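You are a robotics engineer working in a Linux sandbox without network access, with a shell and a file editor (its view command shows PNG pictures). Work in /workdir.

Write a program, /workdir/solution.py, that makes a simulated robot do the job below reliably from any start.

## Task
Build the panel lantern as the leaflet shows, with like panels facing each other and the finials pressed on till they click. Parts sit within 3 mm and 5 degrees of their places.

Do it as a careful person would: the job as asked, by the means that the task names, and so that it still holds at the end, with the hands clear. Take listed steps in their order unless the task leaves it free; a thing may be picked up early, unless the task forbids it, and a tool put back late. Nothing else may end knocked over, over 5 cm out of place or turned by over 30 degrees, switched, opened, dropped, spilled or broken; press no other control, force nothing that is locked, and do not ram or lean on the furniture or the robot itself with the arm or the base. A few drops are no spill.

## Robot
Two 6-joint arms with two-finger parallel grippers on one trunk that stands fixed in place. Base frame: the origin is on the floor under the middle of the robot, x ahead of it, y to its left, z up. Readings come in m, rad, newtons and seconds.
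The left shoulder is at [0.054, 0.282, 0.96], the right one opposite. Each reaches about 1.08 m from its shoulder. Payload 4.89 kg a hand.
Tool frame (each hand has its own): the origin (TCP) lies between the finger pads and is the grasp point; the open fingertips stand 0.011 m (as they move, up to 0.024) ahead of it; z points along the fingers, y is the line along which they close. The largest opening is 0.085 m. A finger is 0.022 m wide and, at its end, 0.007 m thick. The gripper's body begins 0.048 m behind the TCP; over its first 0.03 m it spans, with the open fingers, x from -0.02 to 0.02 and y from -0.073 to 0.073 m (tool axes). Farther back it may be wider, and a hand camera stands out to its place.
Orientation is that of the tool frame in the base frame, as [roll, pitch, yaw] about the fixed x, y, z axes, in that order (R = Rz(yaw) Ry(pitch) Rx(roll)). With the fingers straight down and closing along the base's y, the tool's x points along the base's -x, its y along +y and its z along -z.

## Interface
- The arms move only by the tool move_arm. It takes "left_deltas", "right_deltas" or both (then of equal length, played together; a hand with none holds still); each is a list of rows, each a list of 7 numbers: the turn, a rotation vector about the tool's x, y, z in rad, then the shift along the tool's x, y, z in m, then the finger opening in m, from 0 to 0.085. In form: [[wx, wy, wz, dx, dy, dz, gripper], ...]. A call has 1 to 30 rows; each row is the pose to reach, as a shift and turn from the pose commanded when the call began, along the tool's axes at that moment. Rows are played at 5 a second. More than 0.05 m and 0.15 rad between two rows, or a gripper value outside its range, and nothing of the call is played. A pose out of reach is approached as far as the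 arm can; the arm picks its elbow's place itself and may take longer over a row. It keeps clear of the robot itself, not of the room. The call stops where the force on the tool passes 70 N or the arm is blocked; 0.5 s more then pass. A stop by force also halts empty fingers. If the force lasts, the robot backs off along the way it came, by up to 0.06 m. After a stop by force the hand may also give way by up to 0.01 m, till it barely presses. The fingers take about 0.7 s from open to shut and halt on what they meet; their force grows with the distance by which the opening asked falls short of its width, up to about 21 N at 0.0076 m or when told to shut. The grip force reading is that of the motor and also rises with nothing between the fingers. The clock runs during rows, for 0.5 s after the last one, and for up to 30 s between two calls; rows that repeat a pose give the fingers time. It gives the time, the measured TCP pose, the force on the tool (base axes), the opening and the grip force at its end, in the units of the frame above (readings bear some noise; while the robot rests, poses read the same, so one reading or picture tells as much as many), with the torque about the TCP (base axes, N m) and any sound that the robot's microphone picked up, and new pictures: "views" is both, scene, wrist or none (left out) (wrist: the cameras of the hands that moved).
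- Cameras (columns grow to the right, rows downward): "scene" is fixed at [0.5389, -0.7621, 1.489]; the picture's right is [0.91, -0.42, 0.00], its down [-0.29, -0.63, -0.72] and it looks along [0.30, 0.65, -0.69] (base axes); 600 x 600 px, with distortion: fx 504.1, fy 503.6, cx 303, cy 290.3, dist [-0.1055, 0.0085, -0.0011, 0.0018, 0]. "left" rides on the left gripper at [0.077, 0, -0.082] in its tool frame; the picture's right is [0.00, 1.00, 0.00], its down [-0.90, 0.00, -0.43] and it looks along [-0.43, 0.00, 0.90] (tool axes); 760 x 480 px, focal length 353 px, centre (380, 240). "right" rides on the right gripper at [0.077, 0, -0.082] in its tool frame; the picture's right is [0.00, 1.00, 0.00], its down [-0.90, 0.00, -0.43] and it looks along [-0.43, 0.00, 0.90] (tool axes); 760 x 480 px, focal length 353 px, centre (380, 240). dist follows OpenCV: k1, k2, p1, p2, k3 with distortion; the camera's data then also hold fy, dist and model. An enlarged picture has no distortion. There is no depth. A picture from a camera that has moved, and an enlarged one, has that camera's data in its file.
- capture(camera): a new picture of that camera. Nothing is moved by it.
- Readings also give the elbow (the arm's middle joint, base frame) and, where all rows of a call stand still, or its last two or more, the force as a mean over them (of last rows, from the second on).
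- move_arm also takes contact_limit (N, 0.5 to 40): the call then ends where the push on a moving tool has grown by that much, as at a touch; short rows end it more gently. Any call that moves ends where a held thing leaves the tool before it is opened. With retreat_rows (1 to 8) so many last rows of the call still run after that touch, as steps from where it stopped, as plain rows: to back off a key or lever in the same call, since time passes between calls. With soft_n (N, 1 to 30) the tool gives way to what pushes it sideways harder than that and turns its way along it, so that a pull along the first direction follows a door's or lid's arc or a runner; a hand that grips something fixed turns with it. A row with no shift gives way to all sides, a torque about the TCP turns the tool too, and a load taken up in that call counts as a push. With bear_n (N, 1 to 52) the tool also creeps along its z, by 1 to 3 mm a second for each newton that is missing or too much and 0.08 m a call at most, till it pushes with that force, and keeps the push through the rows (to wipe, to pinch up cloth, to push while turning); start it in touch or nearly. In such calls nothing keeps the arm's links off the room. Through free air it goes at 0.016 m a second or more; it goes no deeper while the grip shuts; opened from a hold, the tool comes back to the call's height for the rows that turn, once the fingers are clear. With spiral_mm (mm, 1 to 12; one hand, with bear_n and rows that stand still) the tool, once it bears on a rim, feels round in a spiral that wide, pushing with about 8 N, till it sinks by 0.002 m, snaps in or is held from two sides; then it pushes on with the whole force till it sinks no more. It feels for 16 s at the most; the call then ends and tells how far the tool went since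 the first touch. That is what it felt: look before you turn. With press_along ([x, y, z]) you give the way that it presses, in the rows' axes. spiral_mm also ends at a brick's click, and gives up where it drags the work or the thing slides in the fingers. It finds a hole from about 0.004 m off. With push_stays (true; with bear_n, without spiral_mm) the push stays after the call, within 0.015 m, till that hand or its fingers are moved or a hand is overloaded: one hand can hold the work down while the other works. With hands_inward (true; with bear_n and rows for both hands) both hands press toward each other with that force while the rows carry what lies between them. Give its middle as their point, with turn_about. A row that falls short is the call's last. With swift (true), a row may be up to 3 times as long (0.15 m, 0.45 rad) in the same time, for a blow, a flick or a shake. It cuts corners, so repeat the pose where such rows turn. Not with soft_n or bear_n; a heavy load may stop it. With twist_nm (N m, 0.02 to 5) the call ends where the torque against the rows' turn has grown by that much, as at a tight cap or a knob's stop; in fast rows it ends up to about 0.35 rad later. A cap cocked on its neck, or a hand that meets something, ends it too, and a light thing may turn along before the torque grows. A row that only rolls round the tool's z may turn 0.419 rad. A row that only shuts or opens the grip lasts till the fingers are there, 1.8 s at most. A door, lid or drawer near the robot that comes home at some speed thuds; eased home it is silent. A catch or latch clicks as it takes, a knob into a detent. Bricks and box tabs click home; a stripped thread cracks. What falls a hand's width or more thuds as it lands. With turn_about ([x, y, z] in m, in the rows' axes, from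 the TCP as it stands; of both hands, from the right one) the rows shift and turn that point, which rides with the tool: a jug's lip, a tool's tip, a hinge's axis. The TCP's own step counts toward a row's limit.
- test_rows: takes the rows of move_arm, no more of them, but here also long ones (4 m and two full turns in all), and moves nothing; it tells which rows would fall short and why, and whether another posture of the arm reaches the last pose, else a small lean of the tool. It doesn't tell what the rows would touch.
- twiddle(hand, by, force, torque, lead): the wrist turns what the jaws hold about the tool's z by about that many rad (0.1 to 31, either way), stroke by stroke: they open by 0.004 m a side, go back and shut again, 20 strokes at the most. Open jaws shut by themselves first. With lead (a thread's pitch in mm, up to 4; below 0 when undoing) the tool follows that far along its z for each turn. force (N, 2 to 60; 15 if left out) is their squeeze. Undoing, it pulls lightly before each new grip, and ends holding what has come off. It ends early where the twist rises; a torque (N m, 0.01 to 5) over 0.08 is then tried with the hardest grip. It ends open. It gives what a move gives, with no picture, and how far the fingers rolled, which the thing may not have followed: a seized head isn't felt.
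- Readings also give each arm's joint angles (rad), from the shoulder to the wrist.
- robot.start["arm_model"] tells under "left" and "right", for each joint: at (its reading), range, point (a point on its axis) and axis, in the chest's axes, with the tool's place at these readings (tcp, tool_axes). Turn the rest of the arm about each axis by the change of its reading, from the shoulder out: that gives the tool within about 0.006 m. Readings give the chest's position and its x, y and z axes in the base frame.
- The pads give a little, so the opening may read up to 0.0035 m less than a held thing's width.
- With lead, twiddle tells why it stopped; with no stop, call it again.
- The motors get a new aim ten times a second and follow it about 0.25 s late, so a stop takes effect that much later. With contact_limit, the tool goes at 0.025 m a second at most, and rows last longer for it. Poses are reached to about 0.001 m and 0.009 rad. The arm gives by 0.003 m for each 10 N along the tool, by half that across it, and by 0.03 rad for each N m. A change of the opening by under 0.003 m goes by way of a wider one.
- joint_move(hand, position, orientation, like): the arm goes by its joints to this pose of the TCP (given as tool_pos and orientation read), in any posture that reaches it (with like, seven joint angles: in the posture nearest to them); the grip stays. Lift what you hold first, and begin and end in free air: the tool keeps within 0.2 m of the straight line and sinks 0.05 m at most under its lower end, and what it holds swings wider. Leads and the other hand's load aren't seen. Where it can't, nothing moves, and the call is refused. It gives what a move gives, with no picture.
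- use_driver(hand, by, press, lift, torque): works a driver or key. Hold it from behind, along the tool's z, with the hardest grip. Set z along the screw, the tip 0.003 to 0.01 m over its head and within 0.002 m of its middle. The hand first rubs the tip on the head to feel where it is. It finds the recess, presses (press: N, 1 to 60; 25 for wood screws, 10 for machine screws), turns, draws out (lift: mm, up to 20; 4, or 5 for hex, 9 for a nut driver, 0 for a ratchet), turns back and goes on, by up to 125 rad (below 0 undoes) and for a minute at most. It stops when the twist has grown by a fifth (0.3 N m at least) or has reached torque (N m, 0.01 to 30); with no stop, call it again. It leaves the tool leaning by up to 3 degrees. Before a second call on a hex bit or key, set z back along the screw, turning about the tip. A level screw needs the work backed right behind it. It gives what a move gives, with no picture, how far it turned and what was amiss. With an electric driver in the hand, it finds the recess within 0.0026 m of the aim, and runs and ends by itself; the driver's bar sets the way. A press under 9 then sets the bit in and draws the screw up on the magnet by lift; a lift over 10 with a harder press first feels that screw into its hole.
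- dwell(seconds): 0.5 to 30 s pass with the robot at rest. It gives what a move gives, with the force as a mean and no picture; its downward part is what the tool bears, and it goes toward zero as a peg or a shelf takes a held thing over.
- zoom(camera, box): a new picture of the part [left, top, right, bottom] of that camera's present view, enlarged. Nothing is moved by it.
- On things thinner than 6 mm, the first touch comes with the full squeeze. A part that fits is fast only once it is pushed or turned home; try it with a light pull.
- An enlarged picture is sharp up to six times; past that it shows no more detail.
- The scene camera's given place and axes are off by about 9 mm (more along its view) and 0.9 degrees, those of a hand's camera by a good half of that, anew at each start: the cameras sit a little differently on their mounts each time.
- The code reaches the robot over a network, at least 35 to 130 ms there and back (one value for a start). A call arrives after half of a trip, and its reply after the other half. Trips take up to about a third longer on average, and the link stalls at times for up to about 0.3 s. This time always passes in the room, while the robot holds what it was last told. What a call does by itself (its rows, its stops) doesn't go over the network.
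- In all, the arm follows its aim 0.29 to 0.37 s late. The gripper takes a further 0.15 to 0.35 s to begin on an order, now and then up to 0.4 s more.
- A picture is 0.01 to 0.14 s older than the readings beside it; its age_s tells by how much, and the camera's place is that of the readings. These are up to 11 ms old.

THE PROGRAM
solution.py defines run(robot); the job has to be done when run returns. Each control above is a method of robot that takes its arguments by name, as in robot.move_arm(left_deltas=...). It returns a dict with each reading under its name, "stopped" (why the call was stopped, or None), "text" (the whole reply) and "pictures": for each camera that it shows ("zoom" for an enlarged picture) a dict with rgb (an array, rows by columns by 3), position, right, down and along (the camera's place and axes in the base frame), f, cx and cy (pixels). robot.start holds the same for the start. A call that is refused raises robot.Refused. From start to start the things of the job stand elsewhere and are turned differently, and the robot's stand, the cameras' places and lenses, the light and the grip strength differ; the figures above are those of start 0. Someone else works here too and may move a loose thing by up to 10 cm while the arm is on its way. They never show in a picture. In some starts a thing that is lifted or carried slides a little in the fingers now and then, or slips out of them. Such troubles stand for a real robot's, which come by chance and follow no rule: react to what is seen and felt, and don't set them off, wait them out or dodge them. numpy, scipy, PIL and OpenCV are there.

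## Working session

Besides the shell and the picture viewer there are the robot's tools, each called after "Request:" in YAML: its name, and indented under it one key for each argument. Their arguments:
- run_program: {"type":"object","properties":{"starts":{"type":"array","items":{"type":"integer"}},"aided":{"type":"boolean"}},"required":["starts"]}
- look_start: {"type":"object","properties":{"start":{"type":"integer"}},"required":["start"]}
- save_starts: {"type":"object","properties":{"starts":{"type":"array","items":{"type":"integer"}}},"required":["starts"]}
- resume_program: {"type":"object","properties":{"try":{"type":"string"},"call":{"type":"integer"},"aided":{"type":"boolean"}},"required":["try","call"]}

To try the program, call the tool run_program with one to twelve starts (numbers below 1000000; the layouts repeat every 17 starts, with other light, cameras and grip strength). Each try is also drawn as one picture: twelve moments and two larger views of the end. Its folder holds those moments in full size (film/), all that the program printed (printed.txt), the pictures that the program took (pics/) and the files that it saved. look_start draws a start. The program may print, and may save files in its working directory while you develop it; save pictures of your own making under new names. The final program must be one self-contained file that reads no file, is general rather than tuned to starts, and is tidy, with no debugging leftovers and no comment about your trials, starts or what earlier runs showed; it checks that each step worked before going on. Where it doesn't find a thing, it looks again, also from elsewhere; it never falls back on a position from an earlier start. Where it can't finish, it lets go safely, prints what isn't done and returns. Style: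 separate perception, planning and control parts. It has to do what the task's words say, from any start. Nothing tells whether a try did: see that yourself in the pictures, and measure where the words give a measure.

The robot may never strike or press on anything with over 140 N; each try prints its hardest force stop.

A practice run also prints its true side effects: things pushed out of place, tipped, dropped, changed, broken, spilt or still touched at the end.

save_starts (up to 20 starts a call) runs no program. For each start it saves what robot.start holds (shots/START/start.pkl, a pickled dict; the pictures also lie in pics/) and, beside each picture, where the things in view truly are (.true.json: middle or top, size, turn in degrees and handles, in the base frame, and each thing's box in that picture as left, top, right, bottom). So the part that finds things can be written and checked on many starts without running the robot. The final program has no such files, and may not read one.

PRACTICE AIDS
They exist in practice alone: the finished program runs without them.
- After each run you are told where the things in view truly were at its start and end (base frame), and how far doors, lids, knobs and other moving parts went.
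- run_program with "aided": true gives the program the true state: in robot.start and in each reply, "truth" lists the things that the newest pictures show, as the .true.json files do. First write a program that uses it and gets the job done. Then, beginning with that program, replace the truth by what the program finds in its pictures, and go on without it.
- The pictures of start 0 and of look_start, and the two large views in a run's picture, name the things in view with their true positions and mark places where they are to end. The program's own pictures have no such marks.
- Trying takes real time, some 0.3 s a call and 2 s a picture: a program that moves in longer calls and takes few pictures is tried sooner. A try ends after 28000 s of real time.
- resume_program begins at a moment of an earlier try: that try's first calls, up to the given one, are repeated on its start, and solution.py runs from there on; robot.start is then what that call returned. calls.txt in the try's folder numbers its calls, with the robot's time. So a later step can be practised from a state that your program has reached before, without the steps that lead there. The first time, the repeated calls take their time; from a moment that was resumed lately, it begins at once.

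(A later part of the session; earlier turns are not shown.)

```bash
cd /workdir/work && cat src/f1_arm.py src/d3_fallen.py dev.py x_inj.py ev.sh
```

```text
# ======================================================================================
# Control: one arm
# ======================================================================================

class Mishap(Exception):
    """Something did not go as planned."""


class Arm:
    """An arm with its gripper and camera. Poses are given in the frame that both arms share."""

    def __init__(self, robot, side):
        self.robot, self.side, self.camera = robot, side, Camera()
        self.opening = WIDE_OPEN
        self.load = self.grip = None  # the part in the fingers, and the tool's pose in the part's frame
        self.grasped_at = None  # the tool's pose when it took the load
        self.clicked = False  # whether a catch was heard to take, and not to give way since
        self.note(robot.start)
        self.commanded = self.reading  # rows count from this pose, which no reading tells exactly
        self.plain_picture = robot.start['pictures'][side]

    def call(self, control, **arguments):
        try:
            return control(**arguments)
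        except self.robot.Refused as refusal:
            raise Mishap(f'the robot refused: {refusal}') from refusal

    def note(self, reply):
        position, angles, force, self.width = (
            reply[f'{self.side}_{name}'] for name in ('tool_pos', 'orientation', 'wrist_force', 'gripper_width'))
        self.reading = frame(position, Rotation.from_euler('xyz', angles).as_matrix())
        self.force = np.linalg.norm(force)
        for sound in re.findall(r'snap|click|pop', ' '.join(re.findall(r'heard.*', reply['text']))):
            self.clicked = sound != 'pop'

    @property
    def pose(self):
        return self.camera.offset @ self.reading

    @property
    def aim(self):
        return self.camera.offset @ self.commanded

    @property
    def eye(self):
        return (self.pose @ CAMERA_MOUNT)[:3, 3]

    @property
    def hand(self):
        return whole_hand(np.clip(self.width, 0, WIDE_OPEN))

    @property
    def load_boxes(self):
        return carried(self.load.shape.boxes, np.linalg.inv(self.grip)) if self.load else join()

    def bulk(self, *poses):
        """The arm's boxes where it is, and at these poses."""
        return join(*arm_boxes(self.side, np.array([self.pose, *poses]), self.hand))

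    def play(self, poses, **options):
        """Runs through the poses, a row each. Returns whether the robot went all the way."""
        path = np.linalg.solve(self.camera.offset, np.array([self.aim, *poses, poses[-1]]))
        length, stopped = distance_between(path[:-1], path[1:]).sum(), None
        while len(path) > 1 and not stopped:
            steps = difference(path[0], path[1:31])
            count = 1 + np.cumprod(np.linalg.norm(np.diff(steps[:, 3:], axis=0), axis=1) < 0.148).sum()
            rows = np.c_[steps[:, 3:], steps[:, :3], np.full(len(steps), self.opening)][:count]
            reply = self.call(self.robot.move_arm, **{f'{self.side}_deltas': rows.tolist()}, views='none', **options)
            self.note(reply)
            self.commanded, stopped = path[count], reply['stopped']
            if stopped:
                way = np.array([pose for a, b in zip(path, path[1:count + 1]) for pose in (a, *between(a, b, 0.0002))])
                self.commanded = way[np.argmin(distance_between(way, self.reading))]
            path = path[count:]
        self.follow_reading(length, 'measured one' in (stopped or '') or 'bear_n' in options)
        self.follow_load()
        return not stopped

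    def follow_reading(self, length, anew):
        """After a free move the reading scatters about the commanded pose, and so tells a little of it."""
        miss = np.clip(difference(self.commanded, self.reading), -0.003, 0.003)
        if anew or (self.force < 2 and distance_between(self.commanded, self.reading) > 0.011):
            self.commanded = self.reading
        elif self.force < 2 and length > 0.002:
            self.commanded = self.commanded @ displacement(miss * np.repeat([0.4, 0.25 * (length > 0.1)], 3))

    def follow_load(self):
        part = self.load
        if part:
            part.pose = self.pose @ np.linalg.inv(self.grip)
            if self.width < 0.5 * HANDLING[part.shape].width:
                self.load = None
                raise Mishap(f'the {part.shape.name} slipped out of the fingers')

    def move(self, goal, step=0.02, **options):
        return self.play(between(self.aim, goal, step), **options)

    def swing_through(self, route):
        """Returns whether the arm got there. One that is held up goes back the way it came."""
        stops = [self.aim, *route]
        poses = [self.aim, *(pose for a, b in zip(stops, stops[1:]) for pose in (*swing_rows(self.side, a, b), b))]
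        if self.play(poses[1:-1]) and distance_between(self.pose, route[-1]) < 0.02:
            return True
        way_back = poses[max(np.argmin(distance_between(np.array(poses), self.pose)) - 1, 0)::-1]
        self.play(between(self.aim, way_back[0], 0.02) + way_back[1:])
        return False

    def set_fingers(self, opening):
        if opening != self.opening:
            self.opening = opening
            self.play([self.aim])

    def grasp(self, part, grip, planned, spare):
        """Shuts the fingers. They centre the part; in their own plane the hand's miss stays in the grip."""
        self.set_fingers(0.0)
        width = HANDLING[part.shape].width
        if not max(width - 0.005, 0.5 * width) < self.width < width + spare:
            raise Mishap(f'the fingers closed to {1000 * self.width:.0f} mm on the {part.shape.name}')
        self.load, self.grasped_at, self.clicked = part, self.pose, False
        self.grip = grip @ displacement(difference(planned, self.pose) * [1, 0, 1, 0, 1, 0])

    def let_go(self, opening):
        """Opens the fingers and draws the hand back."""
        self.load = None
        self.set_fingers(opening)
        self.move(withdrawn(self.aim), 0.008)

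    def lower(self, force, *legs):
        """Takes the load along the legs, each a pose and the length of the steps to it, until it meets
        so much force. Returns its height over the last pose."""
        poses = [self.aim]
        for pose, step in legs:
            poses += between(poses[-1], pose @ self.grip, step)
        self.play(poses[1:], contact_limit=force)
        return (self.load.pose - legs[-1][0])[2, 3]

    def rise(self, track):
        """Raises the load along its track, to the first pose of that."""
        above = [pose for pose in track[:0:-1] if pose[2, 3] > self.load.pose[2, 3] + 0.002]
        stops = [self.aim, *(pose @ self.grip for pose in (*above, track[0]))]
        self.play([pose for a, b in zip(stops, stops[1:]) for pose in between(a, b, 0.006)])

    def look(self, points, robot_boxes):
        """A view that is enlarged round the points; all that the camera sees if there are none."""
        plain = self.plain_picture
        size = np.array(plain['rgb'].shape[1::-1])
        low, share = np.zeros(2), 1.0
        if points is not None:
            local = apply(np.linalg.inv(self.pose @ CAMERA_MOUNT @ self.camera.error), points)
            pixels = (plain['cx'], plain['cy']) + plain['f'] * local[:, :2] / np.maximum(local[:, 2:], 0.01)
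            pixels = np.clip(pixels, 0, size)
            share = np.clip(((np.ptp(pixels, axis=0) + 50) / size).max(), 0.2, 1)
            low = np.clip((pixels.min(0) + pixels.max(0) - share * size) / 2, 0, (1 - share) * size)
        reply = self.call(self.robot.zoom, camera=self.side, box=[round(v) for v in (*low, *(low + share * size))])
        return View(reply['pictures']['zoom'], self.camera, robot_boxes)


# ======================================================================================
# Perception: finding a part that has fallen and may lie any way
# ======================================================================================

# Turns about a part's middle after which it may look much the same.
LOOKALIKES = {POST: (turn(UP, 45), turn(EX, 180), turn(EX, 180) @ turn(UP, 45)), CROWN: (),
              BLUE_PANEL: (turn(EY, 90),), RED_PANEL: (turn(EY, 90),),
              **{shape: (turn(EX, 90), turn(EY, 90), turn(EX, 180)) for shape in BULK}}


def skin(shape, count, rng):
    """Points spread over a shape's surface, counted from its middle, and the normals there."""
    half = shape.boxes[:, 4]
    areas = (half.prod(1, keepdims=True) / half).ravel()
    which, axis = np.divmod(rng.choice(len(areas), count, p=areas / areas.sum()), 3)
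    boxes, local, each = shape.boxes[which], rng.uniform(-1, 1, (count, 3)), np.arange(count)
    local[each, axis] = np.sign(local[each, axis])
    points = boxes[:, 3] + np.einsum('ni,nij->nj', local * boxes[:, 4], boxes[:, :3])
    return points - shape.height / 2 * UP, local[each, axis, None] * boxes[each, axis]


def evidence(shape, view, scene):
    """Maps of the pixels that speak for such a part being there, of those that speak against it, and of
    how far from the camera it could be seen."""
    alike = [part.boxes for part in scene.parts if part.shape.hue == shape.hue]
    match = likeness(cv2.GaussianBlur(view.rgb, (0, 0), 1) * view.camera.gain, shape.hue)
    return match * (1 - view.covered(join(*alike))), 1 - match, view.ranges(scene.things())


def hunt(shape, near, spread, views, scene):
    """The part within about `spread` of a point that rests on something and covers most of its material
    in the views, and its vote. Trial poses are bred against ever sharper pictures."""
    rng = np.random.default_rng(0)
    maps = [evidence(shape, view, scene) for view in views]
    solid = join(scene.things(), carried(ROOM[:2], scene.site))
    size, lowered = np.ptp(corners(shape.boxes), axis=0).max(), shift(z=-shape.height / 2)
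    poses = frame(near + spread * rng.normal(size=(15000, 3)) * [1, 1, 0.7], Rotation.random(15000, rng).as_matrix())
    for progress in np.linspace(0, 1, 16):
        step = 0.25 * 0.05 ** progress
        points, normals = skin(shape, round(25 + 275 * progress), rng)
        points = points @ poses[:, :3, :3].swapaxes(1, 2) + poses[:, None, :3, 3]
        normals = normals @ poses[:, :3, :3].swapaxes(1, 2)
        gaps = clearance(carried(shape.boxes, poses @ lowered), solid)
        votes = -0.25 * ramp(abs(gaps) - 0.3 * step * size, 0.002, 0.022)
        for view, (pro, contra, ranges) in zip(views, maps):
            usual = np.linalg.norm(view.eye - near)
            blur = 2 * round(0.5 * step * size * view.focal / usual) + 1
            balance = cv2.stackBlur(np.float32(pro - (0.3 + 0.5 * progress) * contra), (blur, blur))
            pixels, sights = np.float32(view.project(points)[0]), view.eye - points
            value, free = (cv2.remap(each, pixels, None, cv2.INTER_NEAREST) for each in (balance, ranges))
            distance = np.maximum(np.linalg.norm(sights, axis=2), 0.08)
            areas = np.maximum(np.sum(normals * sights, axis=2), 0) * usual ** 2 / distance ** 3
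            votes += 4 * np.mean(value * areas * (distance < free + 0.002), axis=1) / len(views)
        best = poses[np.argsort(-votes)[:round(200 - 160 * progress)]]
        steps = step * rng.normal(size=(1200, 6)) * np.repeat([0.5 * size, 2.5], 3) * rng.uniform(0.3, 1, (1200, 1))
        poses = np.concatenate([best, best[rng.integers(len(best), size=len(steps))] @ displacement(steps)])
    return Part(shape, best[0] @ lowered), votes.max()


def settle(part, views, scene):
    """The best fit of a part whose pose is known roughly, and which may be turned in a way that looks alike."""
    shape, known, raised = part.shape, scene.things(part), shift(z=part.shape.height / 2)
    fits = []
    for turned in (np.eye(4), *LOOKALIKES[shape]):
        found = Fit(part.pose @ raised @ turned @ np.linalg.inv(raised))
        for metres, degrees in ((0.005, 6), (0.002, 2)):
            found = fit(shape, found.pose, views, known, metres, degrees, found.pose @ raised)
        fits.append(found)
    best = max(fits, key=lambda found: found.score)
    return replace(best, pose=max(best.pose @ shape.turns, key=lambda pose: pose[2, 2]))


# ---- development wrapper (not part of the final program) ----
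import pickle as _pk, time as _tm, traceback as _tb, os as _os, resource as _rs
np.set_printoptions(suppress=True,precision=1,linewidth=220)
_L=open('log.txt','w',buffering=1); _D={'views':[],'fits':[],'truth':[]}; _S={'t':0,'depth':0,'n':0,'job':None,'truth':[],'tag':''}
def _log(*a): print('%6.1f'%_S['t'],' '*_S['depth'],*a,file=_L)
def _rel(p):
    j=_S['job']; return (np.asarray(p)-(j.scene.site[:3,3] if j and j.scene.site is not None else 0))*1000
class _Robot:
    def __init__(s,r): s.r=r; s.start=r.start; s.Refused=r.Refused
    def move_arm(s,**k):
        r=s.inject(k) or s.r.move_arm(**k); _S['t']=r['t']; _S['n']+=1; _S['last']=(k,r); return r
    def inject(s,k):
        side=next(n[:-7] for n in k if n.endswith('_deltas')); arm=_S['job'].hands.arms[side]; rows=k[side+'_deltas']
        if not arm.load or _S.get('drop') is None: return
        if 'contact_limit' in k and _S['drop']>0.12 or len(rows)<6: return
        n=len(rows)-2 if 'contact_limit' in k else int(len(rows)*(0.1+0.8*_S['drop'])); _S['drop']=None; w=min(arm.width+0.008,0.085)
        _log('INJECTED drop of',arm.load.shape.name,'row',n,'of',len(rows))
        rows=[r[:6]+[w if i>=n-1 else r[6]] for i,r in enumerate(rows[:n+2])]
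        s.r.move_arm(**{side+'_deltas':rows},views='none')
        r=s.r.move_arm(**{side+'_deltas':[[0]*6+[w]]*3},views='none'); r[side+'_gripper_width']=0.0002; r['stopped']='the held thing left the tool; the commanded pose is now the measured one'; return r
    def zoom(s,**k):
        r=s.r.zoom(**k); _S['n']+=1; _S['truth']=r.get('truth') or []; _D['truth'].append(_S['truth']); return r
_play=Arm.play
def _p(self,poses,**o):
    try: return _play(self,poses,**o)
    finally:
        k,r=_S['last']; d=difference(poses[-1],self.pose)
        _log('#%d'%_S['n'],self.side[0],'%d rows'%len(poses),_rel(self.pose[:3,3]),'e',(self.pose-poses[-1])[:3,3]*1000,'%.2f'%np.degrees(np.linalg.norm(d[3:])),'F',np.array(r[self.side+'_wrist_force']),'w%.1f'%(self.width*1000),'sl%.0f'%(1000*joints_for(self.side,self.pose)[1]),o or '',('load',_rel(self.load.pose[:3,3])) if self.load else '',(r['stopped'] or '').replace('the force on the tool changed by as much as was asked','touch')[:160],*[l for l in r['text'].split('\n') if not l.startswith(('left','right','chest','t:','stopped'))])
Arm.play=_p
_look=Arm.look
def _lk(self,points,rb):
    v=_look(self,points,rb); v.id=len(_D['views']); _os.makedirs('v',exist_ok=True); cv2.imwrite('v/%03d.png'%v.id,v.rgb[:,:,::-1],[cv2.IMWRITE_PNG_COMPRESSION,1])
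    _D['views'].append(dict(side=self.side,given_pose=v.given_pose,focal=v.focal,centre=v.centre,robot_boxes=v.robot_boxes,tag=_S['tag'],t=_S['t']))
    _log('view',v.id,self.side[0],'f%.0f'%v.focal,'eye',_rel(v.eye)); return v
Arm.look=_lk
_fit=fit
def fit(shape,guess,views,obstacles,metres,degrees,pivot=None):
    f=_fit(shape,guess,views,obstacles,metres,degrees,pivot)
    who=_tb.extract_stack(limit=3); who=who[-2].name if who[-2].name!='refit' else who[-3].name
    if who not in('calibrate','identify'):
        a,b=Part(shape,guess),Part(shape,f.pose); tr=_near(b)
        _log('fit',len(_D['fits']),shape.name,[v.id for v in views],'%.2f/%d'%(f.score,f.count),'mid',_rel(b.middle),'d0',(f.pose-guess)[:3,3]*1000,'dR',np.degrees(guess[:3,:3]@difference(guess,f.pose)[3:]),'tilt%.1f'%angle_between(f.pose[:3,2],UP),tr)
    _D['fits'].append(dict(shape=shape.name,guess=guess,views=[v.id for v in views],obstacles=obstacles.astype(np.float32),metres=metres,degrees=degrees,pivot=pivot,pose=f.pose,score=f.score,who=who,tag=_S['tag']))
    return f
def _near(b):
    T=[t for t in _S['truth'] if b.shape.name.split()[-1] in t['name']]
    if not T: return ''
    t=min(T,key=lambda t:np.linalg.norm(t['centre']-b.middle)); return 'TRUE-fit %s t%s'%((t['centre']-b.middle)*1000,t.get('tilt'))
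def _desc(x):
    if isinstance(x,Part): return '%s@%s t%.0f'%(x.shape.name,_rel(x.middle).round(),angle_between(x.pose[:3,2],UP))
    if isinstance(x,Shape): return x.name
    if isinstance(x,Arm): return x.side
    if isinstance(x,Transfer): return '%s %s t%.0f%s c%.1f %s%s'%(_desc(x.part),x.side,angle_between(x.grip[:3,2],-UP),'^' if x.grip[2,0]>0.01 else '',x.cost,x.style,' SCOOP %.0f'%angle_between(x.pitch[:3,2],UP) if x.pitch[:3,3].any() else '')+(' to spot %s'%_rel(x.place.home[:3,3]).round() if type(x.place) is Spot else '')
    if isinstance(x,Search): return str(x.offset*1000)
    if isinstance(x,Fit): return 'Fit %.2f %s'%(x.score,None if x.pose is None else _rel(x.pose[:3,3]))
    if isinstance(x,(bool,int,float,np.bool_)): return str(x)
    if isinstance(x,list) and x and isinstance(x[0],Part): return ', '.join(map(_desc,x))
    return ''
def _wrap(f,name):
    def g(*a,**k):
        if name=='install': _S['tag']='%s%d'%(a[1].name,a[2])
        _log('>',name,*filter(None,map(_desc,a))); _S['depth']+=1
        try: r=f(*a,**k)
        except Exception as e: _S['depth']-=1; _log('!',name,repr(e)); raise
        _S['depth']-=1
        if _desc(r): _log('<',name,_desc(r))
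        return r
    return g
for _c,_ns in ((Job,'survey search track_down inspect sits carry_out set_aside drag_free clear_the_way install review_frame review_top'),(Hands,'drag park pick measure insert feel_in send_home put_down')):
    for _n in _ns.split():
        if hasattr(_c,_n): setattr(_c,_n,_wrap(getattr(_c,_n),_n))
_ro=Search.rule_out
def _r(s,o): _log('ruled out',o*1000); _ro(s,o)
Search.rule_out=_r
identify=_wrap(identify,'identify'); find_parts=_wrap(find_parts,'find_parts')
_init=Job.__init__
def _ji(s,r): _S['job']=s; _init(s,r)
Job.__init__=_ji
_SEED=0; _DROP={}; _RNG=np.random.default_rng(0)
_grasp=Arm.grasp
def _g(s,part,*a):
    _grasp(s,part,*a); n=part.shape.name.split()[-1]; p,left=_DROP.get(n,(0,0)); _S['drop']=None
    if left and _RNG.random()<p: _DROP[n]=(p,left-1); _S['drop']=_RNG.random()
Arm.grasp=_g
_hunt=hunt
def hunt(shape,near,spread,views,scene):
    p,v=_hunt(shape,near,spread,views,scene); _D.setdefault('hunts',[]).append(dict(shape=shape.name,near=near,spread=spread,views=[w.id for w in views],parts=[(q.shape.name,q.pose) for q in scene.parts],pose=p.pose,vote=v))
    _log('hunt',len(_D['hunts'])-1,_desc(p),[w.id for w in views],'vote %.2f'%v,_near(p)); return p,v
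_run=run
def run(robot):
    global _RNG; _RNG=np.random.default_rng(int(1e5*abs(robot.start['left_tool_pos'][0]))+_SEED)
    try: _run(_Robot(robot))
    except Exception: _log(_tb.format_exc()); print(_tb.format_exc()[-300:])
    finally:
        j=_S['job']; _D['cams']={k:(a.camera.gain,a.camera.error,a.camera.offset) for k,a in j.hands.arms.items()}; _D['site']=j.scene.site
        _D['parts']=[(p.shape.name,p.pose) for p in j.scene.parts]
        _pk.dump(_D,open('dev.pkl','wb')); m='t %.0f s, cpu %.0f s, %d views, %d calls, %d MB'%(_S['t'],_tm.process_time(),len(_D['views']),_S['n'],_rs.getrusage(0).ru_maxrss/1024); _log(m); print(m)
_DROP.update(panel=(0.5,2),post=(0.4,1),crown=(0.7,1))
#!/bin/bash
# ev.sh run : the events of a run
grep -n "INJECTED\|hunt\|> search\|< inspect F\|! install\|! [a-z_]* [A-LN-Z]\|> put_down\|> carry_out.*\(SCOOP\|spot\)\|> review_frame\|< sits F\|Traceback\|> install" /workdir/runs/$1/log.txt | awk '/> install/{l=$0;next} {if(l)print l; l=""; print}' | tail -n +${2:-5} | sed "s/  */ /g; s/\[ /[/g; s/TRUE-fit/T/; s/Mishap//; s/\. / /g; s/\.\]/]/g" | cut -c1-${W:-135} | head -${3:-60}
```

```bash
cd /workdir/work && cat src/b_parts.py src/d1_views.py
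```

```text
# ======================================================================================
# The kit: shapes of the parts and the plan of the board
# ======================================================================================

PLAIN, PALE, BROWN, DARK, WHITE, GOLD, BLUE, RED = range(8)  # materials; a plain edge may have any colour


class Shape:
    """A part's solid (boxes) and its edges. Its frame is in the middle of its underside, z up."""

    def __init__(self, name, hue, symmetry, spacing=0.003):
        self.name, self.hue, self.spacing = name, hue, spacing
        self.turns = np.array([turn(UP, 360 * k / symmetry) for k in range(symmetry)])
        self.boxes = join()
        self.creases = np.zeros((0, 14))  # point, tangent, two face normals, sharp, hue
        self.flanks = np.zeros((0, 5))  # radius, height, radial and axial normal, hue

    @property
    def height(self):
        return corners(self.boxes)[:, 2].max()

    def reversible(self):
        """Declares the part to be the same upside down."""
        self.turns = np.concatenate([self.turns, self.turns @ shift(z=self.height) @ turn(EX, 180)])
        return self

    def solid(self, *boxes):
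        self.boxes = join(self.boxes, *boxes)
        return self

    def edge(self, points, tangents, normals_a, normals_b, hue, sharp=True):
        columns = np.broadcast_arrays(points, tangents, normals_a, normals_b)
        self.creases = np.vstack([self.creases, np.hstack([*columns, np.tile([sharp, hue], (len(points), 1))])])
        return self

    def line(self, a, b, normal_a, normal_b, hue=PLAIN, spacing=None):
        a, b = np.array(a), np.array(b)
        count = max(2, round(np.linalg.norm(b - a) / (spacing or self.spacing)))
        return self.edge(a + np.outer((np.arange(count) + 0.75) / (count + 0.5), b - a), unit(b - a),
                         normal_a, normal_b, hue)

    def rim(self, half, height, facing, hue=PLAIN, centre=(0, 0), hole=False, spacing=None):
        """The four edges of a level rectangle whose face looks up (facing 1) or down (-1)."""
        middle, half = np.array([*centre, height]), np.r_[half * np.ones(2), 0]
        for out, along in ((EX, EY), (-EX, EY), (EY, EX), (-EY, EX)):
            self.line(middle + (out - along) * half, middle + (out + along) * half, facing * UP,
                      -out if hole else out, hue, spacing)
        return self

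    def slab(self, half, low, high, hue=PLAIN, underside=True):
        hx, hy = half * np.ones(2)
        self.solid(block((-hx, hx), (-hy, hy), (low, high))).rim(half, high, 1, hue)
        if underside:
            self.rim(half, low, -1, hue)
        for sx, sy in itertools.product((-1, 1), repeat=2):
            if high - low > 0.008:
                self.line((sx * hx, sy * hy, low), (sx * hx, sy * hy, high), sx * EX, sy * EY, hue)
        return self

    def circle(self, radius, height, below, above, hue, sharp=True, centre=(0, 0)):
        """A round edge between two faces, whose normals are given as (radial, axial)."""
        angles = np.linspace(0, 2 * np.pi, max(12, round(2 * np.pi * radius / min(self.spacing, 0.004))), False)
        out = np.c_[np.cos(angles), np.sin(angles), 0 * angles]
        return self.edge(radius * out + [*centre, height], np.cross(UP, out), below[0] * out + below[1] * UP,
                         above[0] * out + above[1] * UP, hue, sharp)

    def lathe(self, profile, hue):
        """A turned surface from (radius, height) points that run upward."""
        profile = np.array(profile)
        steps = np.diff(profile, axis=0)
        normals = unit(steps[:, ::-1] * [1, -1])
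        for start, step, normal in zip(profile, steps, normals):
            count = max(1, round(np.linalg.norm(step) / self.spacing))
            if abs(normal[0]) > 0.2:
                points = start + np.outer((np.arange(count) + 0.5) / count, step)
                self.flanks = np.vstack([self.flanks, np.c_[points, np.tile([*normal, hue], (count, 1))]])
        for (radius, height), below, above in zip(profile[1:], normals, normals[1:]):
            self.circle(radius, height, below, above, hue, sharp=below @ above < 0.5)
        return self

    def outline(self, eye):
        """The edge points that face the eye, each with the normal of its plane of sight (outward at
        the silhouette), its hue and whether it is on the silhouette."""
        points, tangents, a, b = (self.creases[:, k:k + 3] for k in (0, 3, 6, 9))
        sight = unit(eye - points)
        shows_a, shows_b = np.sum(a * sight, 1) > 0, np.sum(b * sight, 1) > 0
        outer = shows_a != shows_b
        normals = np.cross(tangents, sight)
        keep = (outer | (shows_a & (self.creases[:, 12] > 0))) & (np.linalg.norm(normals, axis=1) > 0.2)
        normals = unit(normals) * np.sign(np.sum(normals * (a + b), 1) + 1e-12)[:, None]
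        found = [np.c_[points, normals, self.creases[:, 13], outer][keep]]
        radius, height, radial, axial, hue = self.flanks.T
        cosine = (radial * radius - axial * (eye[2] - height)) / (radial * np.hypot(*eye[:2]) + 1e-9)
        for side in (-1, 1):
            angle = np.arctan2(eye[1], eye[0]) + side * np.arccos(np.clip(cosine, -1, 1))
            c, s = np.cos(angle), np.sin(angle)
            found.append(np.c_[radius * c, radius * s, height, radial * c, radial * s, axial, hue,
                               np.ones_like(c)][abs(cosine) < 0.9])
        found = np.vstack(found)
        return found[:, :3], found[:, 3:6], found[:, 6].astype(int), found[:, 7] > 0


PITCH = 0.058  # from the lantern's axis to the posts, in x and in y
QUADRANTS = ((1, -1), (1, 1), (-1, -1), (-1, 1))
TENON, SHOULDER, POST_HEIGHT = 0.020, 0.140, 0.162  # heights on a post
PANEL_WIDTH, PANEL_HEIGHT, PANEL_THICKNESS = 0.105, 0.119, 0.0024
RING_HEIGHT, CROWN_HEIGHT, PLUG_HEIGHT, SLOT_DEPTH = 0.008, 0.010, 0.008, 0.022


def base_shape():
    """The base has its frame on its top face."""
    shape = Shape('base', DARK, 4, 0.006).rim(0.075, 0, 1)
    shape.solid(block((-0.075, 0.075), (-0.075, 0.075), (-0.026, 0)), drum(0.0225, 0, RING_HEIGHT))
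    for quadrant in QUADRANTS:
        shape.rim(0.0066, 0, 1, centre=np.multiply(quadrant, PITCH), hole=True, spacing=0.003)
    return shape


def crown_shape():
    shape = Shape('crown', DARK, 4, 0.006)
    for height, facing in ((0, -1), (CROWN_HEIGHT, 1)):
        shape.rim(0.075, height, facing).rim(0.0422, height, facing, hole=True)
        for quadrant in QUADRANTS:
            shape.circle(0.005, height, (-1, 0), (0, facing), PLAIN, centre=np.multiply(quadrant, PITCH))
    return shape.solid(*carried(block((-0.075, 0.075), (0.042, 0.075), (0, CROWN_HEIGHT)), shape.turns)).reversible()


def post_shape():
    shape = Shape('post', BROWN, 4, 0.005).slab(0.006, 0, TENON).slab(0.009, TENON, SHOULDER)
    for quarter, side in itertools.product(shape.turns, (-1, 1)):
        ends = apply(quarter, [(0.009, side * 0.0018, TENON), (0.009, side * 0.0018, SHOULDER)])
        shape.line(*ends, quarter[:3, 0], quarter[:3, 0], spacing=0.008)
    shape.spacing = 0.002
    shape.lathe([(0.004, SHOULDER), (0.004, 0.158), (0.00275, POST_HEIGHT), (0, POST_HEIGHT)], PLAIN)
    return shape.solid(drum(0.004, SHOULDER, POST_HEIGHT))


def panel_shape(name, hue):
    half = np.array([PANEL_WIDTH, PANEL_THICKNESS]) / 2
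    return Shape(name, hue, 2, 0.005).slab(half, 0, PANEL_HEIGHT, hue).reversible()


def slot_shape():
    """The pair of strips between which a panel stands in the rack."""
    shape = Shape('slot', BROWN, 2, 0.004)
    for middle in (-0.0057, 0.0057):
        shape.solid(box((0, middle, SLOT_DEPTH / 2), (0.09, 0.0074, SLOT_DEPTH)))
        shape.rim((0.045, 0.0037), SLOT_DEPTH, 1, centre=(0, middle))
    return shape


def candle_shape():
    """The candle's side takes the colour of what it stands on, so only its top counts as white."""
    shape = Shape('candle', WHITE, 24).lathe([(0, 0), (0.019, 0), (0.019, 0.0216)], PLAIN)
    shape.circle(0.019, 0.0216, (1, 0), (0, 1), WHITE)
    shape.spacing = 0.002
    shape.lathe([(0.003, 0.0245), (0.0049, 0.0294), (0.0008, 0.0425)], GOLD)
    return shape.solid(drum(0.019, 0, 0.0216), box((0, 0, 0.0323), (0.005, 0.005, 0.0214)))


def chimney_shape():
    shape = Shape('chimney', WHITE, 24, 0.004).lathe([(0, 0), (0.0254, 0), (0.0254, 0.0748), (0, 0.0748)], WHITE)
    shape.circle(0.023, 0.0748, (-1, 0), (0, 1), PLAIN).circle(0.023, 0, (0, -1), (-1, 0), PLAIN)
    return shape.solid(drum(0.0254, 0, 0.0748)).reversible()


def diffuser_shape():
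    shape = Shape('diffuser', WHITE, 4, 0.004).slab(0.046, PLUG_HEIGHT, 0.0097, WHITE)
    shape.spacing = 0.002
    shape.lathe([(0.006, 0.016), (0.0089, 0.016), (0.0089, 0.027), (0, 0.027)], GOLD)
    return shape.solid(block((-0.041, 0.041), (-0.041, 0.041), (0, PLUG_HEIGHT)), drum(0.0089, 0.016, 0.027))


def finial_shape():
    profile = [(0, 0), (0.01, 0), (0.01, 0.0167), (0.0062, 0.0224), (0.0025, 0.0248), (0, 0.0248)]
    shape = Shape('finial', GOLD, 24, 0.002).lathe(profile, GOLD)
    return shape.solid(drum(0.01, 0, 0.018), box((0, 0, 0.0214), (0.005, 0.005, 0.0068)))


def leaflet_shape():
    """The leaflet leans back from its lower edge, whose middle is its origin."""
    slope = turn(EY, 36)
    shape = Shape('leaflet', WHITE, 1, 0.008)
    face, top = -slope[:3, 0], 0.3 * slope[:3, 2]
    shape.line(-0.21 * EY, 0.21 * EY, face, -unit(face + slope[:3, 2]), WHITE)
    for side in (-EY, EY):
        shape.line(0.21 * side, 0.21 * side + top, face, unit(0.1 * side - face), WHITE)
    return shape.solid(carried(block((0, 0.004), (-0.21, 0.21), (0, 0.33)), slope),
                       block((0.06, 0.2), (-0.21, 0.21), (0, 0.08)))


BASE, CROWN, POST, SLOT, LEAFLET = base_shape(), crown_shape(), post_shape(), slot_shape(), leaflet_shape()
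CANDLE, CHIMNEY, DIFFUSER, FINIAL = candle_shape(), chimney_shape(), diffuser_shape(), finial_shape()
BLUE_PANEL, RED_PANEL = panel_shape('blue panel', BLUE), panel_shape('red panel', RED)

# The board, in a frame on the middle of the base's top face.
TABLE_LEVEL, BOARD_LEVEL = -0.038, -0.026
TABLE_X, TABLE_Y = (-0.26, 0.28), (-0.62, 0.58)
BOARD_X, BOARD_Y = (-0.195, 0.095), (-0.41, 0.41)
RACK_X = [-0.1495 + 0.065 * k for k in range(4)]
CROWN_REST = shift(-0.005, -0.2, -0.014)
POST_RESTS = [shift(x, 0.3, -0.024) for x in RACK_X]
PANEL_RESTS = [shift(x, 0.19, BOARD_LEVEL) @ turn(UP, 90) for x in RACK_X]
ROOM = join(  # the table, the board, and what may stand beyond the table's ends
    block((TABLE_X[0], 1), (-1.5, 1.5), (-0.3, TABLE_LEVEL)), block(BOARD_X, BOARD_Y, (TABLE_LEVEL, BOARD_LEVEL)),
    block((-1.2, 1), (0.75, 1.5), (-0.2, 1.2)), block((-1.2, 1), (-1.5, -0.78), (-0.2, 1.2)))
HOLDERS = Shape('holders', BROWN, 1).solid(
    block((-0.085, 0.085), (-0.02, 0.02), (BOARD_LEVEL, -0.016)),
    block((-0.02, 0.02), (-0.085, 0.085), (BOARD_LEVEL, -0.016)),
    block((-0.17, 0.066), (0.284, 0.316), (BOARD_LEVEL, -0.004)),
    *(block((-0.09, 0.08), (y - 0.005, y + 0.005), (BOARD_LEVEL, -0.012)) for y in (-0.236, -0.164)),
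    *(box((-0.1505, y, -0.022), (0.006, 0.006, 0.008)) for y in (-0.28, -0.22, -0.16, -0.1)))


# ======================================================================================
# Perception: pictures, and fitting a shape's edges to them
# ======================================================================================

TABLE_COLOUR, BOARD_COLOUR = np.array([165.0, 103.0, 88.0]), np.array([204.0, 200.0, 159.0])
GAMMA = 2.2
SLACK = 0.0004  # by which views of one edge may disagree


class Camera:
    """What is learnt about a hand's camera: its colour balance, the error of its mount, and the
    offset that takes its arm's readings into the frame that both arms share."""

    def __init__(self):
        self.gain, self.error, self.offset = np.ones(3), np.eye(4), np.eye(4)

    def balance(self, rgb):
        """Scales the colours so that the red table top, and then the pale board, look as they are."""
        pixels = rgb[::3, ::3].reshape(-1, 3).astype(float)
        table = (pixels[:, 0] > 1.25 * pixels[:, 1:].max(1)) & (pixels[:, 0] > 0.4 * np.median(pixels))
        if table.sum() > 300:
            self.gain = TABLE_COLOUR / np.median(pixels[table], axis=0)
        greener, bluer, bright = tints(pixels * self.gain)
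        board = (abs(greener) < 0.12) & (abs(bluer + 0.23) < 0.11) & (bright > 150)
        if board.sum() > 300:
            self.gain = BOARD_COLOUR / np.median(pixels[board], axis=0)


class View:
    """A picture, with the boxes of the robot that may have been in front of things."""

    def __init__(self, picture, camera, robot_boxes):
        self.rgb, self.camera, self.robot_boxes = np.ascontiguousarray(picture['rgb'], np.uint8), camera, robot_boxes
        axes = np.column_stack([picture[name] for name in ('right', 'down', 'along')])
        self.given_pose = frame(picture['position'], Rotation.from_matrix(axes).as_matrix())
        self.focal, self.centre = picture['f'], np.array([picture['cx'], picture['cy']]) - 0.5

    @property
    def pose(self):
        return self.camera.offset @ self.given_pose @ self.camera.error

    @property
    def eye(self):
        return self.pose[:3, 3]

    def project(self, points, border=2):
        """Pixels, depths and whether the points are in the picture."""
        local = apply(np.linalg.inv(self.pose), points)
        pixels = self.centre + self.focal * local[..., :2] / np.maximum(local[..., 2:], 1e-3)
        inside = ((pixels > border) & (pixels < np.array(self.rgb.shape[1::-1]) - 1 - border)).all(-1)
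        return pixels, local[..., 2], inside & (local[..., 2] > 0.02)

    def light(self, pixels):
        """Balanced linear light at a 2-d array of pixels. Blurred edges keep their place in it."""
        table = (np.arange(256)[:, None, None] * self.camera.gain) ** GAMMA
        return cv2.remap(cv2.LUT(self.rgb, table.astype(np.float32)), pixels.astype(np.float32), None,
                         cv2.INTER_LINEAR, borderMode=cv2.BORDER_REPLICATE)

    def colours(self, pixels):
        return self.light(pixels) ** (1 / GAMMA)

    def covered(self, boxes):
        """A map of the pixels that may show the robot or one of the boxes."""
        mask = np.zeros(self.rgb.shape[:2], np.uint8)
        ends = corners(join(boxes, self.robot_boxes)).reshape(-1, 8, 1, 3)
        ahead = self.project(ends)[1][..., None] - 0.01
        cuts = np.clip(ahead / (ahead - ahead.swapaxes(1, 2) + 1e-12), 0, 1)
        outlines, depths, _ = self.project((ends + cuts * (ends.swapaxes(1, 2) - ends)).reshape(-1, 64, 3))
        for outline, in_front in zip(outlines, depths > 0.009):
            if in_front.any():
                cv2.fillConvexPoly(mask, cv2.convexHull(outline[in_front].astype(np.int32)), 1)
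        return cv2.dilate(mask, np.ones((5, 5)))

    def ranges(self, boxes, cell=4):
        """A map of how far the view is free of the robot and the boxes."""
        height, width = self.rgb.shape[:2]
        pixels = np.stack(np.meshgrid(np.arange(0, width, cell), np.arange(0, height, cell)), -1) + (cell - 1) / 2
        rays = unit(np.insert(pixels - self.centre, 2, self.focal, axis=2)) @ self.pose[:3, :3].T
        eye, boxes = self.eye, join(boxes, self.robot_boxes)
        coarse = np.float32([np.minimum(first_hits(eye, row, boxes), 2) for row in rays])
        return cv2.resize(coarse, (width, height), interpolation=cv2.INTER_NEAREST)

    def uncovered(self, points, boxes):
        """The points' pixels, and whether these are in the picture and show none of the boxes."""
        pixels, _, inside = self.project(points)
        mask = cv2.remap(self.covered(boxes), pixels.astype(np.float32), None, cv2.INTER_NEAREST)
        return pixels, inside & (mask == 0)


def tints(colours):
    """Log ratios of green to red and of blue to green, and the brightness."""
    red, green, blue = np.moveaxis(colours + 4, -1, 0)
    return np.log(green / red), np.log(blue / green), colours.max(-1)


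def likeness(colours, hue):
    """How well colours match the material, from 0 to 1."""
    greener, bluer, bright = tints(colours)
    if hue == WHITE:
        return ramp(bluer, -0.19, -0.11) * ramp(abs(greener - 0.04), 0.2, 0.12) * ramp(bright, 60, 100)
    if hue == GOLD:
        return ramp(bluer, -0.5, -0.8) * ramp(greener, -0.55, -0.4)
    if hue == BLUE:
        return ramp(greener, 0.2, 0.5)
    if hue == RED:
        return ramp(greener, -0.3, -0.6) * ramp(bluer, 0.05, 0.25)
    if hue == BROWN:
        return ramp(greener, -0.1, -0.17) * ramp(greener - bluer, 0.05, 0.13) * ramp(bluer, -0.85, -0.7)
    if hue == DARK:
        return ramp(greener, -0.1, -0.17) * ramp(abs(greener - bluer + 0.02), 0.17, 0.09) * ramp(bluer, -0.12, -0.18)
    return ramp(abs(greener + 0.03), 0.16, 0.09) * ramp(abs(bluer + 0.28), 0.18, 0.11)


@dataclass
class Trace:
    """Edge points of a shape in pictures, each with the picture's edges across it."""
    slopes: np.ndarray  # pixels across the edge for each unit of the six pose parameters
    offsets: np.ndarray  # where the picture's edges lie, in pixels
    strengths: np.ndarray  # how well each of them suits, from 0 to 1
    blur: np.ndarray  # pixels within which a well fitted edge lies
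    outer: np.ndarray

    def support(self, steps, widths):
        """The support of each edge point by each of its picture edges, after steps of the pose."""
        miss = (steps @ self.slopes.T)[..., None] - self.offsets
        return self.strengths * np.exp(-0.5 * (miss / widths[:, None]) ** 2)


def trace(shape, pose, view, obstacles, pivot, sigma, share, peaks=6):
    """Looks across the shape's visible edges, as far as this share of the pose's uncertainty asks for."""
    points, normals, hues, outer = shape.outline(apply(np.linalg.inv(pose), view.eye))
    points, normals = apply(pose, points), normals @ pose[:3, :3].T
    pixels, depths, inside = view.project(points, 4)
    blockers = join(obstacles, view.robot_boxes, carried(shape.boxes, pose))
    seen = np.flatnonzero(inside)
    seen = seen[~hidden(view.eye, points[seen], blockers)]
    if len(seen) < 5:
        return None
    points, normals, hues, outer, pixels, depths = (a[seen] for a in (points, normals, hues, outer, pixels, depths))
    flat = normals @ view.pose[:3, :2]
    across, scale = unit(flat), view.focal / depths
    rate = normals * (scale / np.linalg.norm(flat, axis=1))[:, None]
    slopes = np.c_[rate @ pivot[:3, :3], np.cross(points - pivot[:3, 3], rate) @ pivot[:3, :3]] * sigma

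    reach = 3 * share * np.linalg.norm(slopes, axis=1) + 3
    half = int(min(reach.max(), 90)) + 4
    scan = np.arange(-half, half + 1)
    line = pixels[:, None] + scan[:, None] * across[:, None]
    along = (across[:, ::-1] * [1, -1] * np.clip(0.0004 * scale, 0.5, 1.5)[:, None])[:, None]
    light = view.light(np.vstack([line + k * along for k in range(-2, 3)])).reshape(5, *line.shape[:2], 3).mean(0)
    colours = light ** (1 / GAMMA)
    gradient = np.linalg.norm(ndimage.gaussian_filter1d(light, 0.9, axis=1, order=1), axis=2)
    before, here, after = gradient[:, 3:-5], gradient[:, 4:-4], gradient[:, 5:-3]
    offsets = scan[4:-4] + 0.5 * (after - before) / np.maximum(2 * here - before - after, 1e-9)
    contrast = here / (GAMMA * (colours[:, 4:-4].mean(2) + 20) ** GAMMA)
    strengths = ramp(contrast, 0.008, 0.03) * (0.3 + 0.7 * contrast / (contrast + 0.05))
    strengths *= (here > before) & (here >= after) & (abs(scan[4:-4]) < reach[:, None])
    for hue in set(hues) - {PLAIN}:
        match = likeness(colours, hue)
        inner, beyond = np.maximum(match[:, :-8], match[:, 2:-6]), np.minimum(match[:, 8:], match[:, 6:-2])
        suits = np.where(outer[:, None], (0.2 + 0.8 * inner) * (1 - 0.6 * beyond), 0.15 + 0.35 * inner)
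        strengths *= np.where(hues[:, None] == hue, suits, 1)
    best = np.argsort(-strengths, axis=1)[:, :peaks]
    return Trace(slopes, np.clip(np.take_along_axis(offsets, best, 1), -half, half),
                 np.take_along_axis(strengths, best, 1), np.hypot(0.6, SLACK * scale), outer)


def align(edges, so_far, share, rng):
    """The step of the pose, in units of its uncertainty, that lays the edges best on the pictures."""
    spread = share * np.linalg.norm(edges.slopes, axis=1)
    steps = np.zeros((1, 6))
    if np.median(spread / edges.blur) > 1:
        trials = np.vstack([steps, share * rng.normal(size=(2500, 6)) * rng.uniform(0.5, 1.5, (2500, 1))])
        some = rng.permutation(len(spread))[:250]
        grid = np.linspace(-4, 4, 81) * spread[some, None]
        miss = (grid[..., None] - edges.offsets[some, None]) / np.hypot(0.3 * spread, edges.blur)[some, None, None]
        table = (edges.strengths[some, None] * np.exp(-0.5 * miss ** 2)).max(2)
        cells = np.clip(np.rint(trials @ edges.slopes[some].T * (10 / (spread[some] + 1e-9)) + 40), 0, 80)
        votes = table[np.arange(len(some)), cells.astype(int)].mean(1) - 0.004 * np.sum((trials + so_far) ** 2, 1)
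        steps = np.vstack([steps, trials[np.argsort(-votes)[:15]]])
    for narrowing in (0.3, 0.3, 0.22, 0.16, 0.11, 0.08, 0.05, 0.03, 0, 0):
        widths = np.hypot(narrowing * spread, edges.blur)
        weights = edges.support(steps, widths)
        weights = weights / (weights.sum(2, keepdims=True) + 0.2) / (4 * widths[:, None] ** 2)
        information = (edges.slopes.T * weights.sum(2)[:, None]) @ edges.slopes
        pull = (weights * edges.offsets).sum(2) @ edges.slopes - so_far
        steps = np.linalg.solve(information + np.eye(6), pull[..., None])[..., 0]
    votes = edges.support(steps, 1.3 * edges.blur).max(2).mean(1) - 0.004 * np.sum((steps + so_far) ** 2, 1)
    return steps[np.argmax(votes)], information[np.argmax(votes)]


@dataclass
class Fit:
    pose: np.ndarray
    score: float = 0.0  # share of the silhouette that the pictures bear out
    count: int = 0  # edge points in view
    information: np.ndarray = field(default_factory=lambda: np.zeros((6, 6)))  # in the pivot's axes

    @property
    def refuted(self):
        """Whether enough of the part would be in view to tell that it is not there."""
        return self.count > 25 and self.score < 0.3


def fit(shape, guess, views, obstacles, metres, degrees, pivot=None):
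    """Fits a shape to the views. The guess is uncertain by so many metres along, and degrees about,
    the axes of the pivot (the guess itself unless given)."""
    pivot = guess if pivot is None else pivot
    sigma = np.r_[np.multiply(metres, np.ones(3)), np.radians(degrees) * np.ones(3)]
    rng = np.random.default_rng(0)
    pose, so_far = guess, np.zeros(6)
    for share in (1, 0.3, 0.05):
        traces = (trace(shape, pose, view, obstacles, pivot, sigma, share) for view in views)
        traces = [vars(each).values() for each in traces if each]
        if not traces:
            return Fit(guess)
        edges = Trace(*map(np.concatenate, zip(*traces)))
        step, information = align(edges, so_far, share, rng)
        pose = pivot @ displacement(step * sigma) @ np.linalg.solve(pivot, pose)
        pivot, so_far = moved(pivot, pivot[:3, :3] @ (step * sigma)[:3]), so_far + step
    support = edges.support(step, 1.6 * edges.blur).max(1)
    score = np.average(support, weights=np.where(edges.outer, 1, 0.2))
    return Fit(pose, score, len(support), information / np.outer(sigma, sigma))
```

```bash
cd /workdir/work && ls ../runs | tail -5; grep -n "slot\|ruled out\|feel_in\|> carry_out\|> drag\|< sits\|send_home" ../runs/027*/log.txt | sed "s/  */ /g; s/\[ /[/g" | cut -c1-200 | head -70; grep -n "def refit" -A32 src/d2_survey.py | head -70
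```

```text
023_start3
023_start5
024_start1
026_start3
027_start5
99: 109.6 > carry_out red panel@[-153. 13. -25.] t90 left t0 c3.8 (0, 0) SCOOP 36 to spot [-149. 190. -26.]
115: 150.8 fit 109 slot [18, 19] 0.79/171 mid [-149.9 190.4 -14.5] d0 [-0.6 0.2 0.6] dR [-0. -0. 0.] tilt0.0 
116: 150.8 fit 110 slot [18, 19] 0.79/171 mid [-149.9 190.5 -14.5] d0 [-0.6 0.3 0.6] dR [-0. -0.1 0.1] tilt0.1 
124: 154.2 > feel_in left red panel@[-149. 190. 83.] t0 left t0 c3.8 (0, 0) SCOOP 36 to spot [-150. 190. -26.]
127: 161.0 < feel_in True
128: 161.0 > send_home left red panel@[-149. 190. 41.] t0 left t0 c3.8 (0, 0) SCOOP 36 to spot [-150. 190. -26.]
130: 163.4 < send_home True
135: 167.6 fit 116 slot [20, 21] 0.73/106 mid [-150.1 190.3 -14.4] d0 [-0.2 -0.1 0.1] dR [0. -0. -0.] tilt0.0 
136: 167.6 fit 117 slot [20, 21] 0.70/128 mid [-150.1 190.3 -14.4] d0 [-0.2 -0.1 0.1] dR [-0. -0. -0.1] tilt0.1 
154: 175.6 < sits True
193: 240.7 > drag_free red panel@[-3. 498. -37.] t90
194: 240.7 > drag
224: 315.1 > drag_free red panel@[-208. 498. -37.] t90
225: 315.1 > drag
254: 371.2 > carry_out red panel@[-215. 503. -37.] t90 left t90^ c6.1 (0, 0) SCOOP 36 to spot [-150. 190. -25.]
269: 413.1 fit 143 slot [41, 42] 0.00/0 mid [-150.1 190.3 -14.4] d0 [0. 0. 0.] dR [-0. -0. 0.] tilt0.0 
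270: 413.1 fit 144 slot [41, 42] 0.00/0 mid [-150.1 190.3 -14.4] d0 [0. 0. 0.] dR [-0. -0. 0.] tilt0.0 
282: 417.4 > feel_in left red panel@[-150. 191. 84.] t0 left t90^ c6.1 (0, 0) SCOOP 36 to spot [-150. 190. -25.]
284: 421.4 ruled out [0.2 0.8 -1.7]
288: 427.5 ruled out [-0.7 -0.2 -2.8]
292: 433.9 ruled out [-1. -0.7 -3. ]
296: 440.6 < feel_in True
297: 440.6 > send_home left red panel@[-150. 190. 41.] t0 left t90^ c6.1 (0, 0) SCOOP 36 to spot [-150. 190. -25.]
299: 443.8 < send_home True
304: 448.1 fit 154 slot [43, 44] 0.71/73 mid [-148.9 190.2 -14.5] d0 [1.2 -0.2 -0.1] dR [-0. 0. -0.2] tilt0.0 
305: 448.1 fit 155 slot [43, 44] 0.71/73 mid [-148.9 190. -14.6] d0 [1.2 -0.3 -0.1] dR [-0. 0. -0.4] tilt0.1 
310: 448.1 < sits True
348: 493.0 > carry_out red panel@[-150. 189. 34.] t0 left t30^ c0.4 (0, 0) to spot [-149. 190. -25.]
364: 532.6 fit 167 slot [52, 53] 0.84/128 mid [-149.5 190.5 -14.4] d0 [-0.6 0.4 0.1] dR [-0. -0. 0.1] tilt0.1 
365: 532.6 fit 168 slot [52, 53] 0.84/128 mid [-149.5 190.6 -14.4] d0 [-0.6 0.4 0.1] dR [-0.1 -0.1 0.2] tilt0.1 
373: 536.1 > feel_in left red panel@[-149. 191. 84.] t0 left t30^ c0.4 (0, 0) to spot [-150. 191. -25.]
375: 539.7 ruled out [-0.2 -0.1 0.5]
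378: 542.7 ruled out [0.7 0.1 0.6]
381: 545.6 ruled out [-1.2 -0.5 0.5]
384: 548.8 ruled out [-0.5 0.3 0.6]
387: 551.8 ruled out [-0.1 1.7 0.8]
390: 554.8 ruled out [0.6 -1.8 0.6]
393: 558.0 ruled out [1.4 0.7 0.5]
395: 559.1 < feel_in False
401: 564.8 fit 174 slot [54, 55] 0.83/119 mid [-149.6 190.2 -14.4] d0 [-0.1 -0.4 0.1] dR [0. -0. 0.] tilt0.1 
402: 564.8 fit 175 slot [54, 55] 0.83/119 mid [-149.6 190.1 -14.4] d0 [-0.1 -0.5 0. ] dR [0. -0.1 0.1] tilt0.1 
410: 568.4 > feel_in left red panel@[-150. 190. 85.] t0 left t30^ c0.4 (0, 0) to spot [-150. 190. -25.]
412: 571.8 ruled out [-1.1 -0.6 0.5]
415: 574.8 ruled out [-0.3 0.6 0.3]
418: 578.3 ruled out [1.1 -0.8 -1.9]
421: 581.2 ruled out [0.6 0.4 0.5]
424: 584.5 ruled out [0.2 -1. 0.2]
427: 587.5 ruled out [-1.6 -0.3 0.3]
430: 590.5 ruled out [-0.1 1.6 0.5]
432: 591.7 < feel_in False
438: 606.9 fit 181 slot [56, 57] 0.84/129 mid [-149.5 189.9 -13.3] d0 [0.1 -0.3 1. ] dR [-0. 0. 0.2] tilt0.1 
439: 606.9 fit 182 slot [56, 57] 0.85/128 mid [-149.6 189.6 -13. ] d0 [0.1 -0.6 1.4] dR [-0. 0. 0.2] tilt0.1 
447: 610.5 > feel_in left red panel@[-149. 191. 85.] t0 left t30^ c0.4 (0, 0) to spot [-149. 190. -24.]
449: 614.0 ruled out [-0.6 0.7 0.4]
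452: 617.2 ruled out [-0.3 -1.2 0.4]
456: 623.5 < feel_in True
457: 623.5 > send_home left red panel@[-149. 190. 43.] t0 left t30^ c0.4 (0, 0) to spot [-149. 190. -24.]
459: 625.8 < send_home True
464: 630.0 fit 188 slot [58, 59] 0.74/127 mid [-149.2 190.2 -14. ] d0 [0.3 0.3 -0.7] dR [-0. 0. -0.1] tilt0.1 
465: 630.0 fit 189 slot [58, 59] 0.73/126 mid [-149.2 190.3 -14.2] d0 [0.4 0.4 -0.8] dR [-0. -0. -0.1] tilt0.1 
470: 630.0 < sits True
169:def refit(part, views, scene, metres, degrees, pivot=None, least=SURE, shifts=(0,)):
170-    """Updates a part's pose from the views, if the fit is believed, and returns the fit. A close fit
171-    is kept unless a looser one, which starts from one of the shifts, is clearly better."""
172-    known, pivot = scene.things(part), frame(part.middle) if pivot is None else pivot
173-    best = fit(part.shape, part.pose, views, known, metres, degrees, pivot)
174-    bar = best.score + 0.05
175-    for by in shifts:
176-        found = fit(part.shape, moved(part.pose, by), views, known, np.multiply(metres, 2.5),
177-                    np.multiply(degrees, 2.5), moved(pivot, by))
178-        if found.score > bar and found.count > 0.5 * best.count:
179-            best, bar = found, found.score
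180-    if best.score > least:
181-        part.pose = best.pose
182-    return best
183-
184-
185:def refit_supports(parts, views, scene):
186-    return [refit(part, views, scene, *PLAY[part.shape], part.pose, least=0.35) for part in parts]
187-
188-
```

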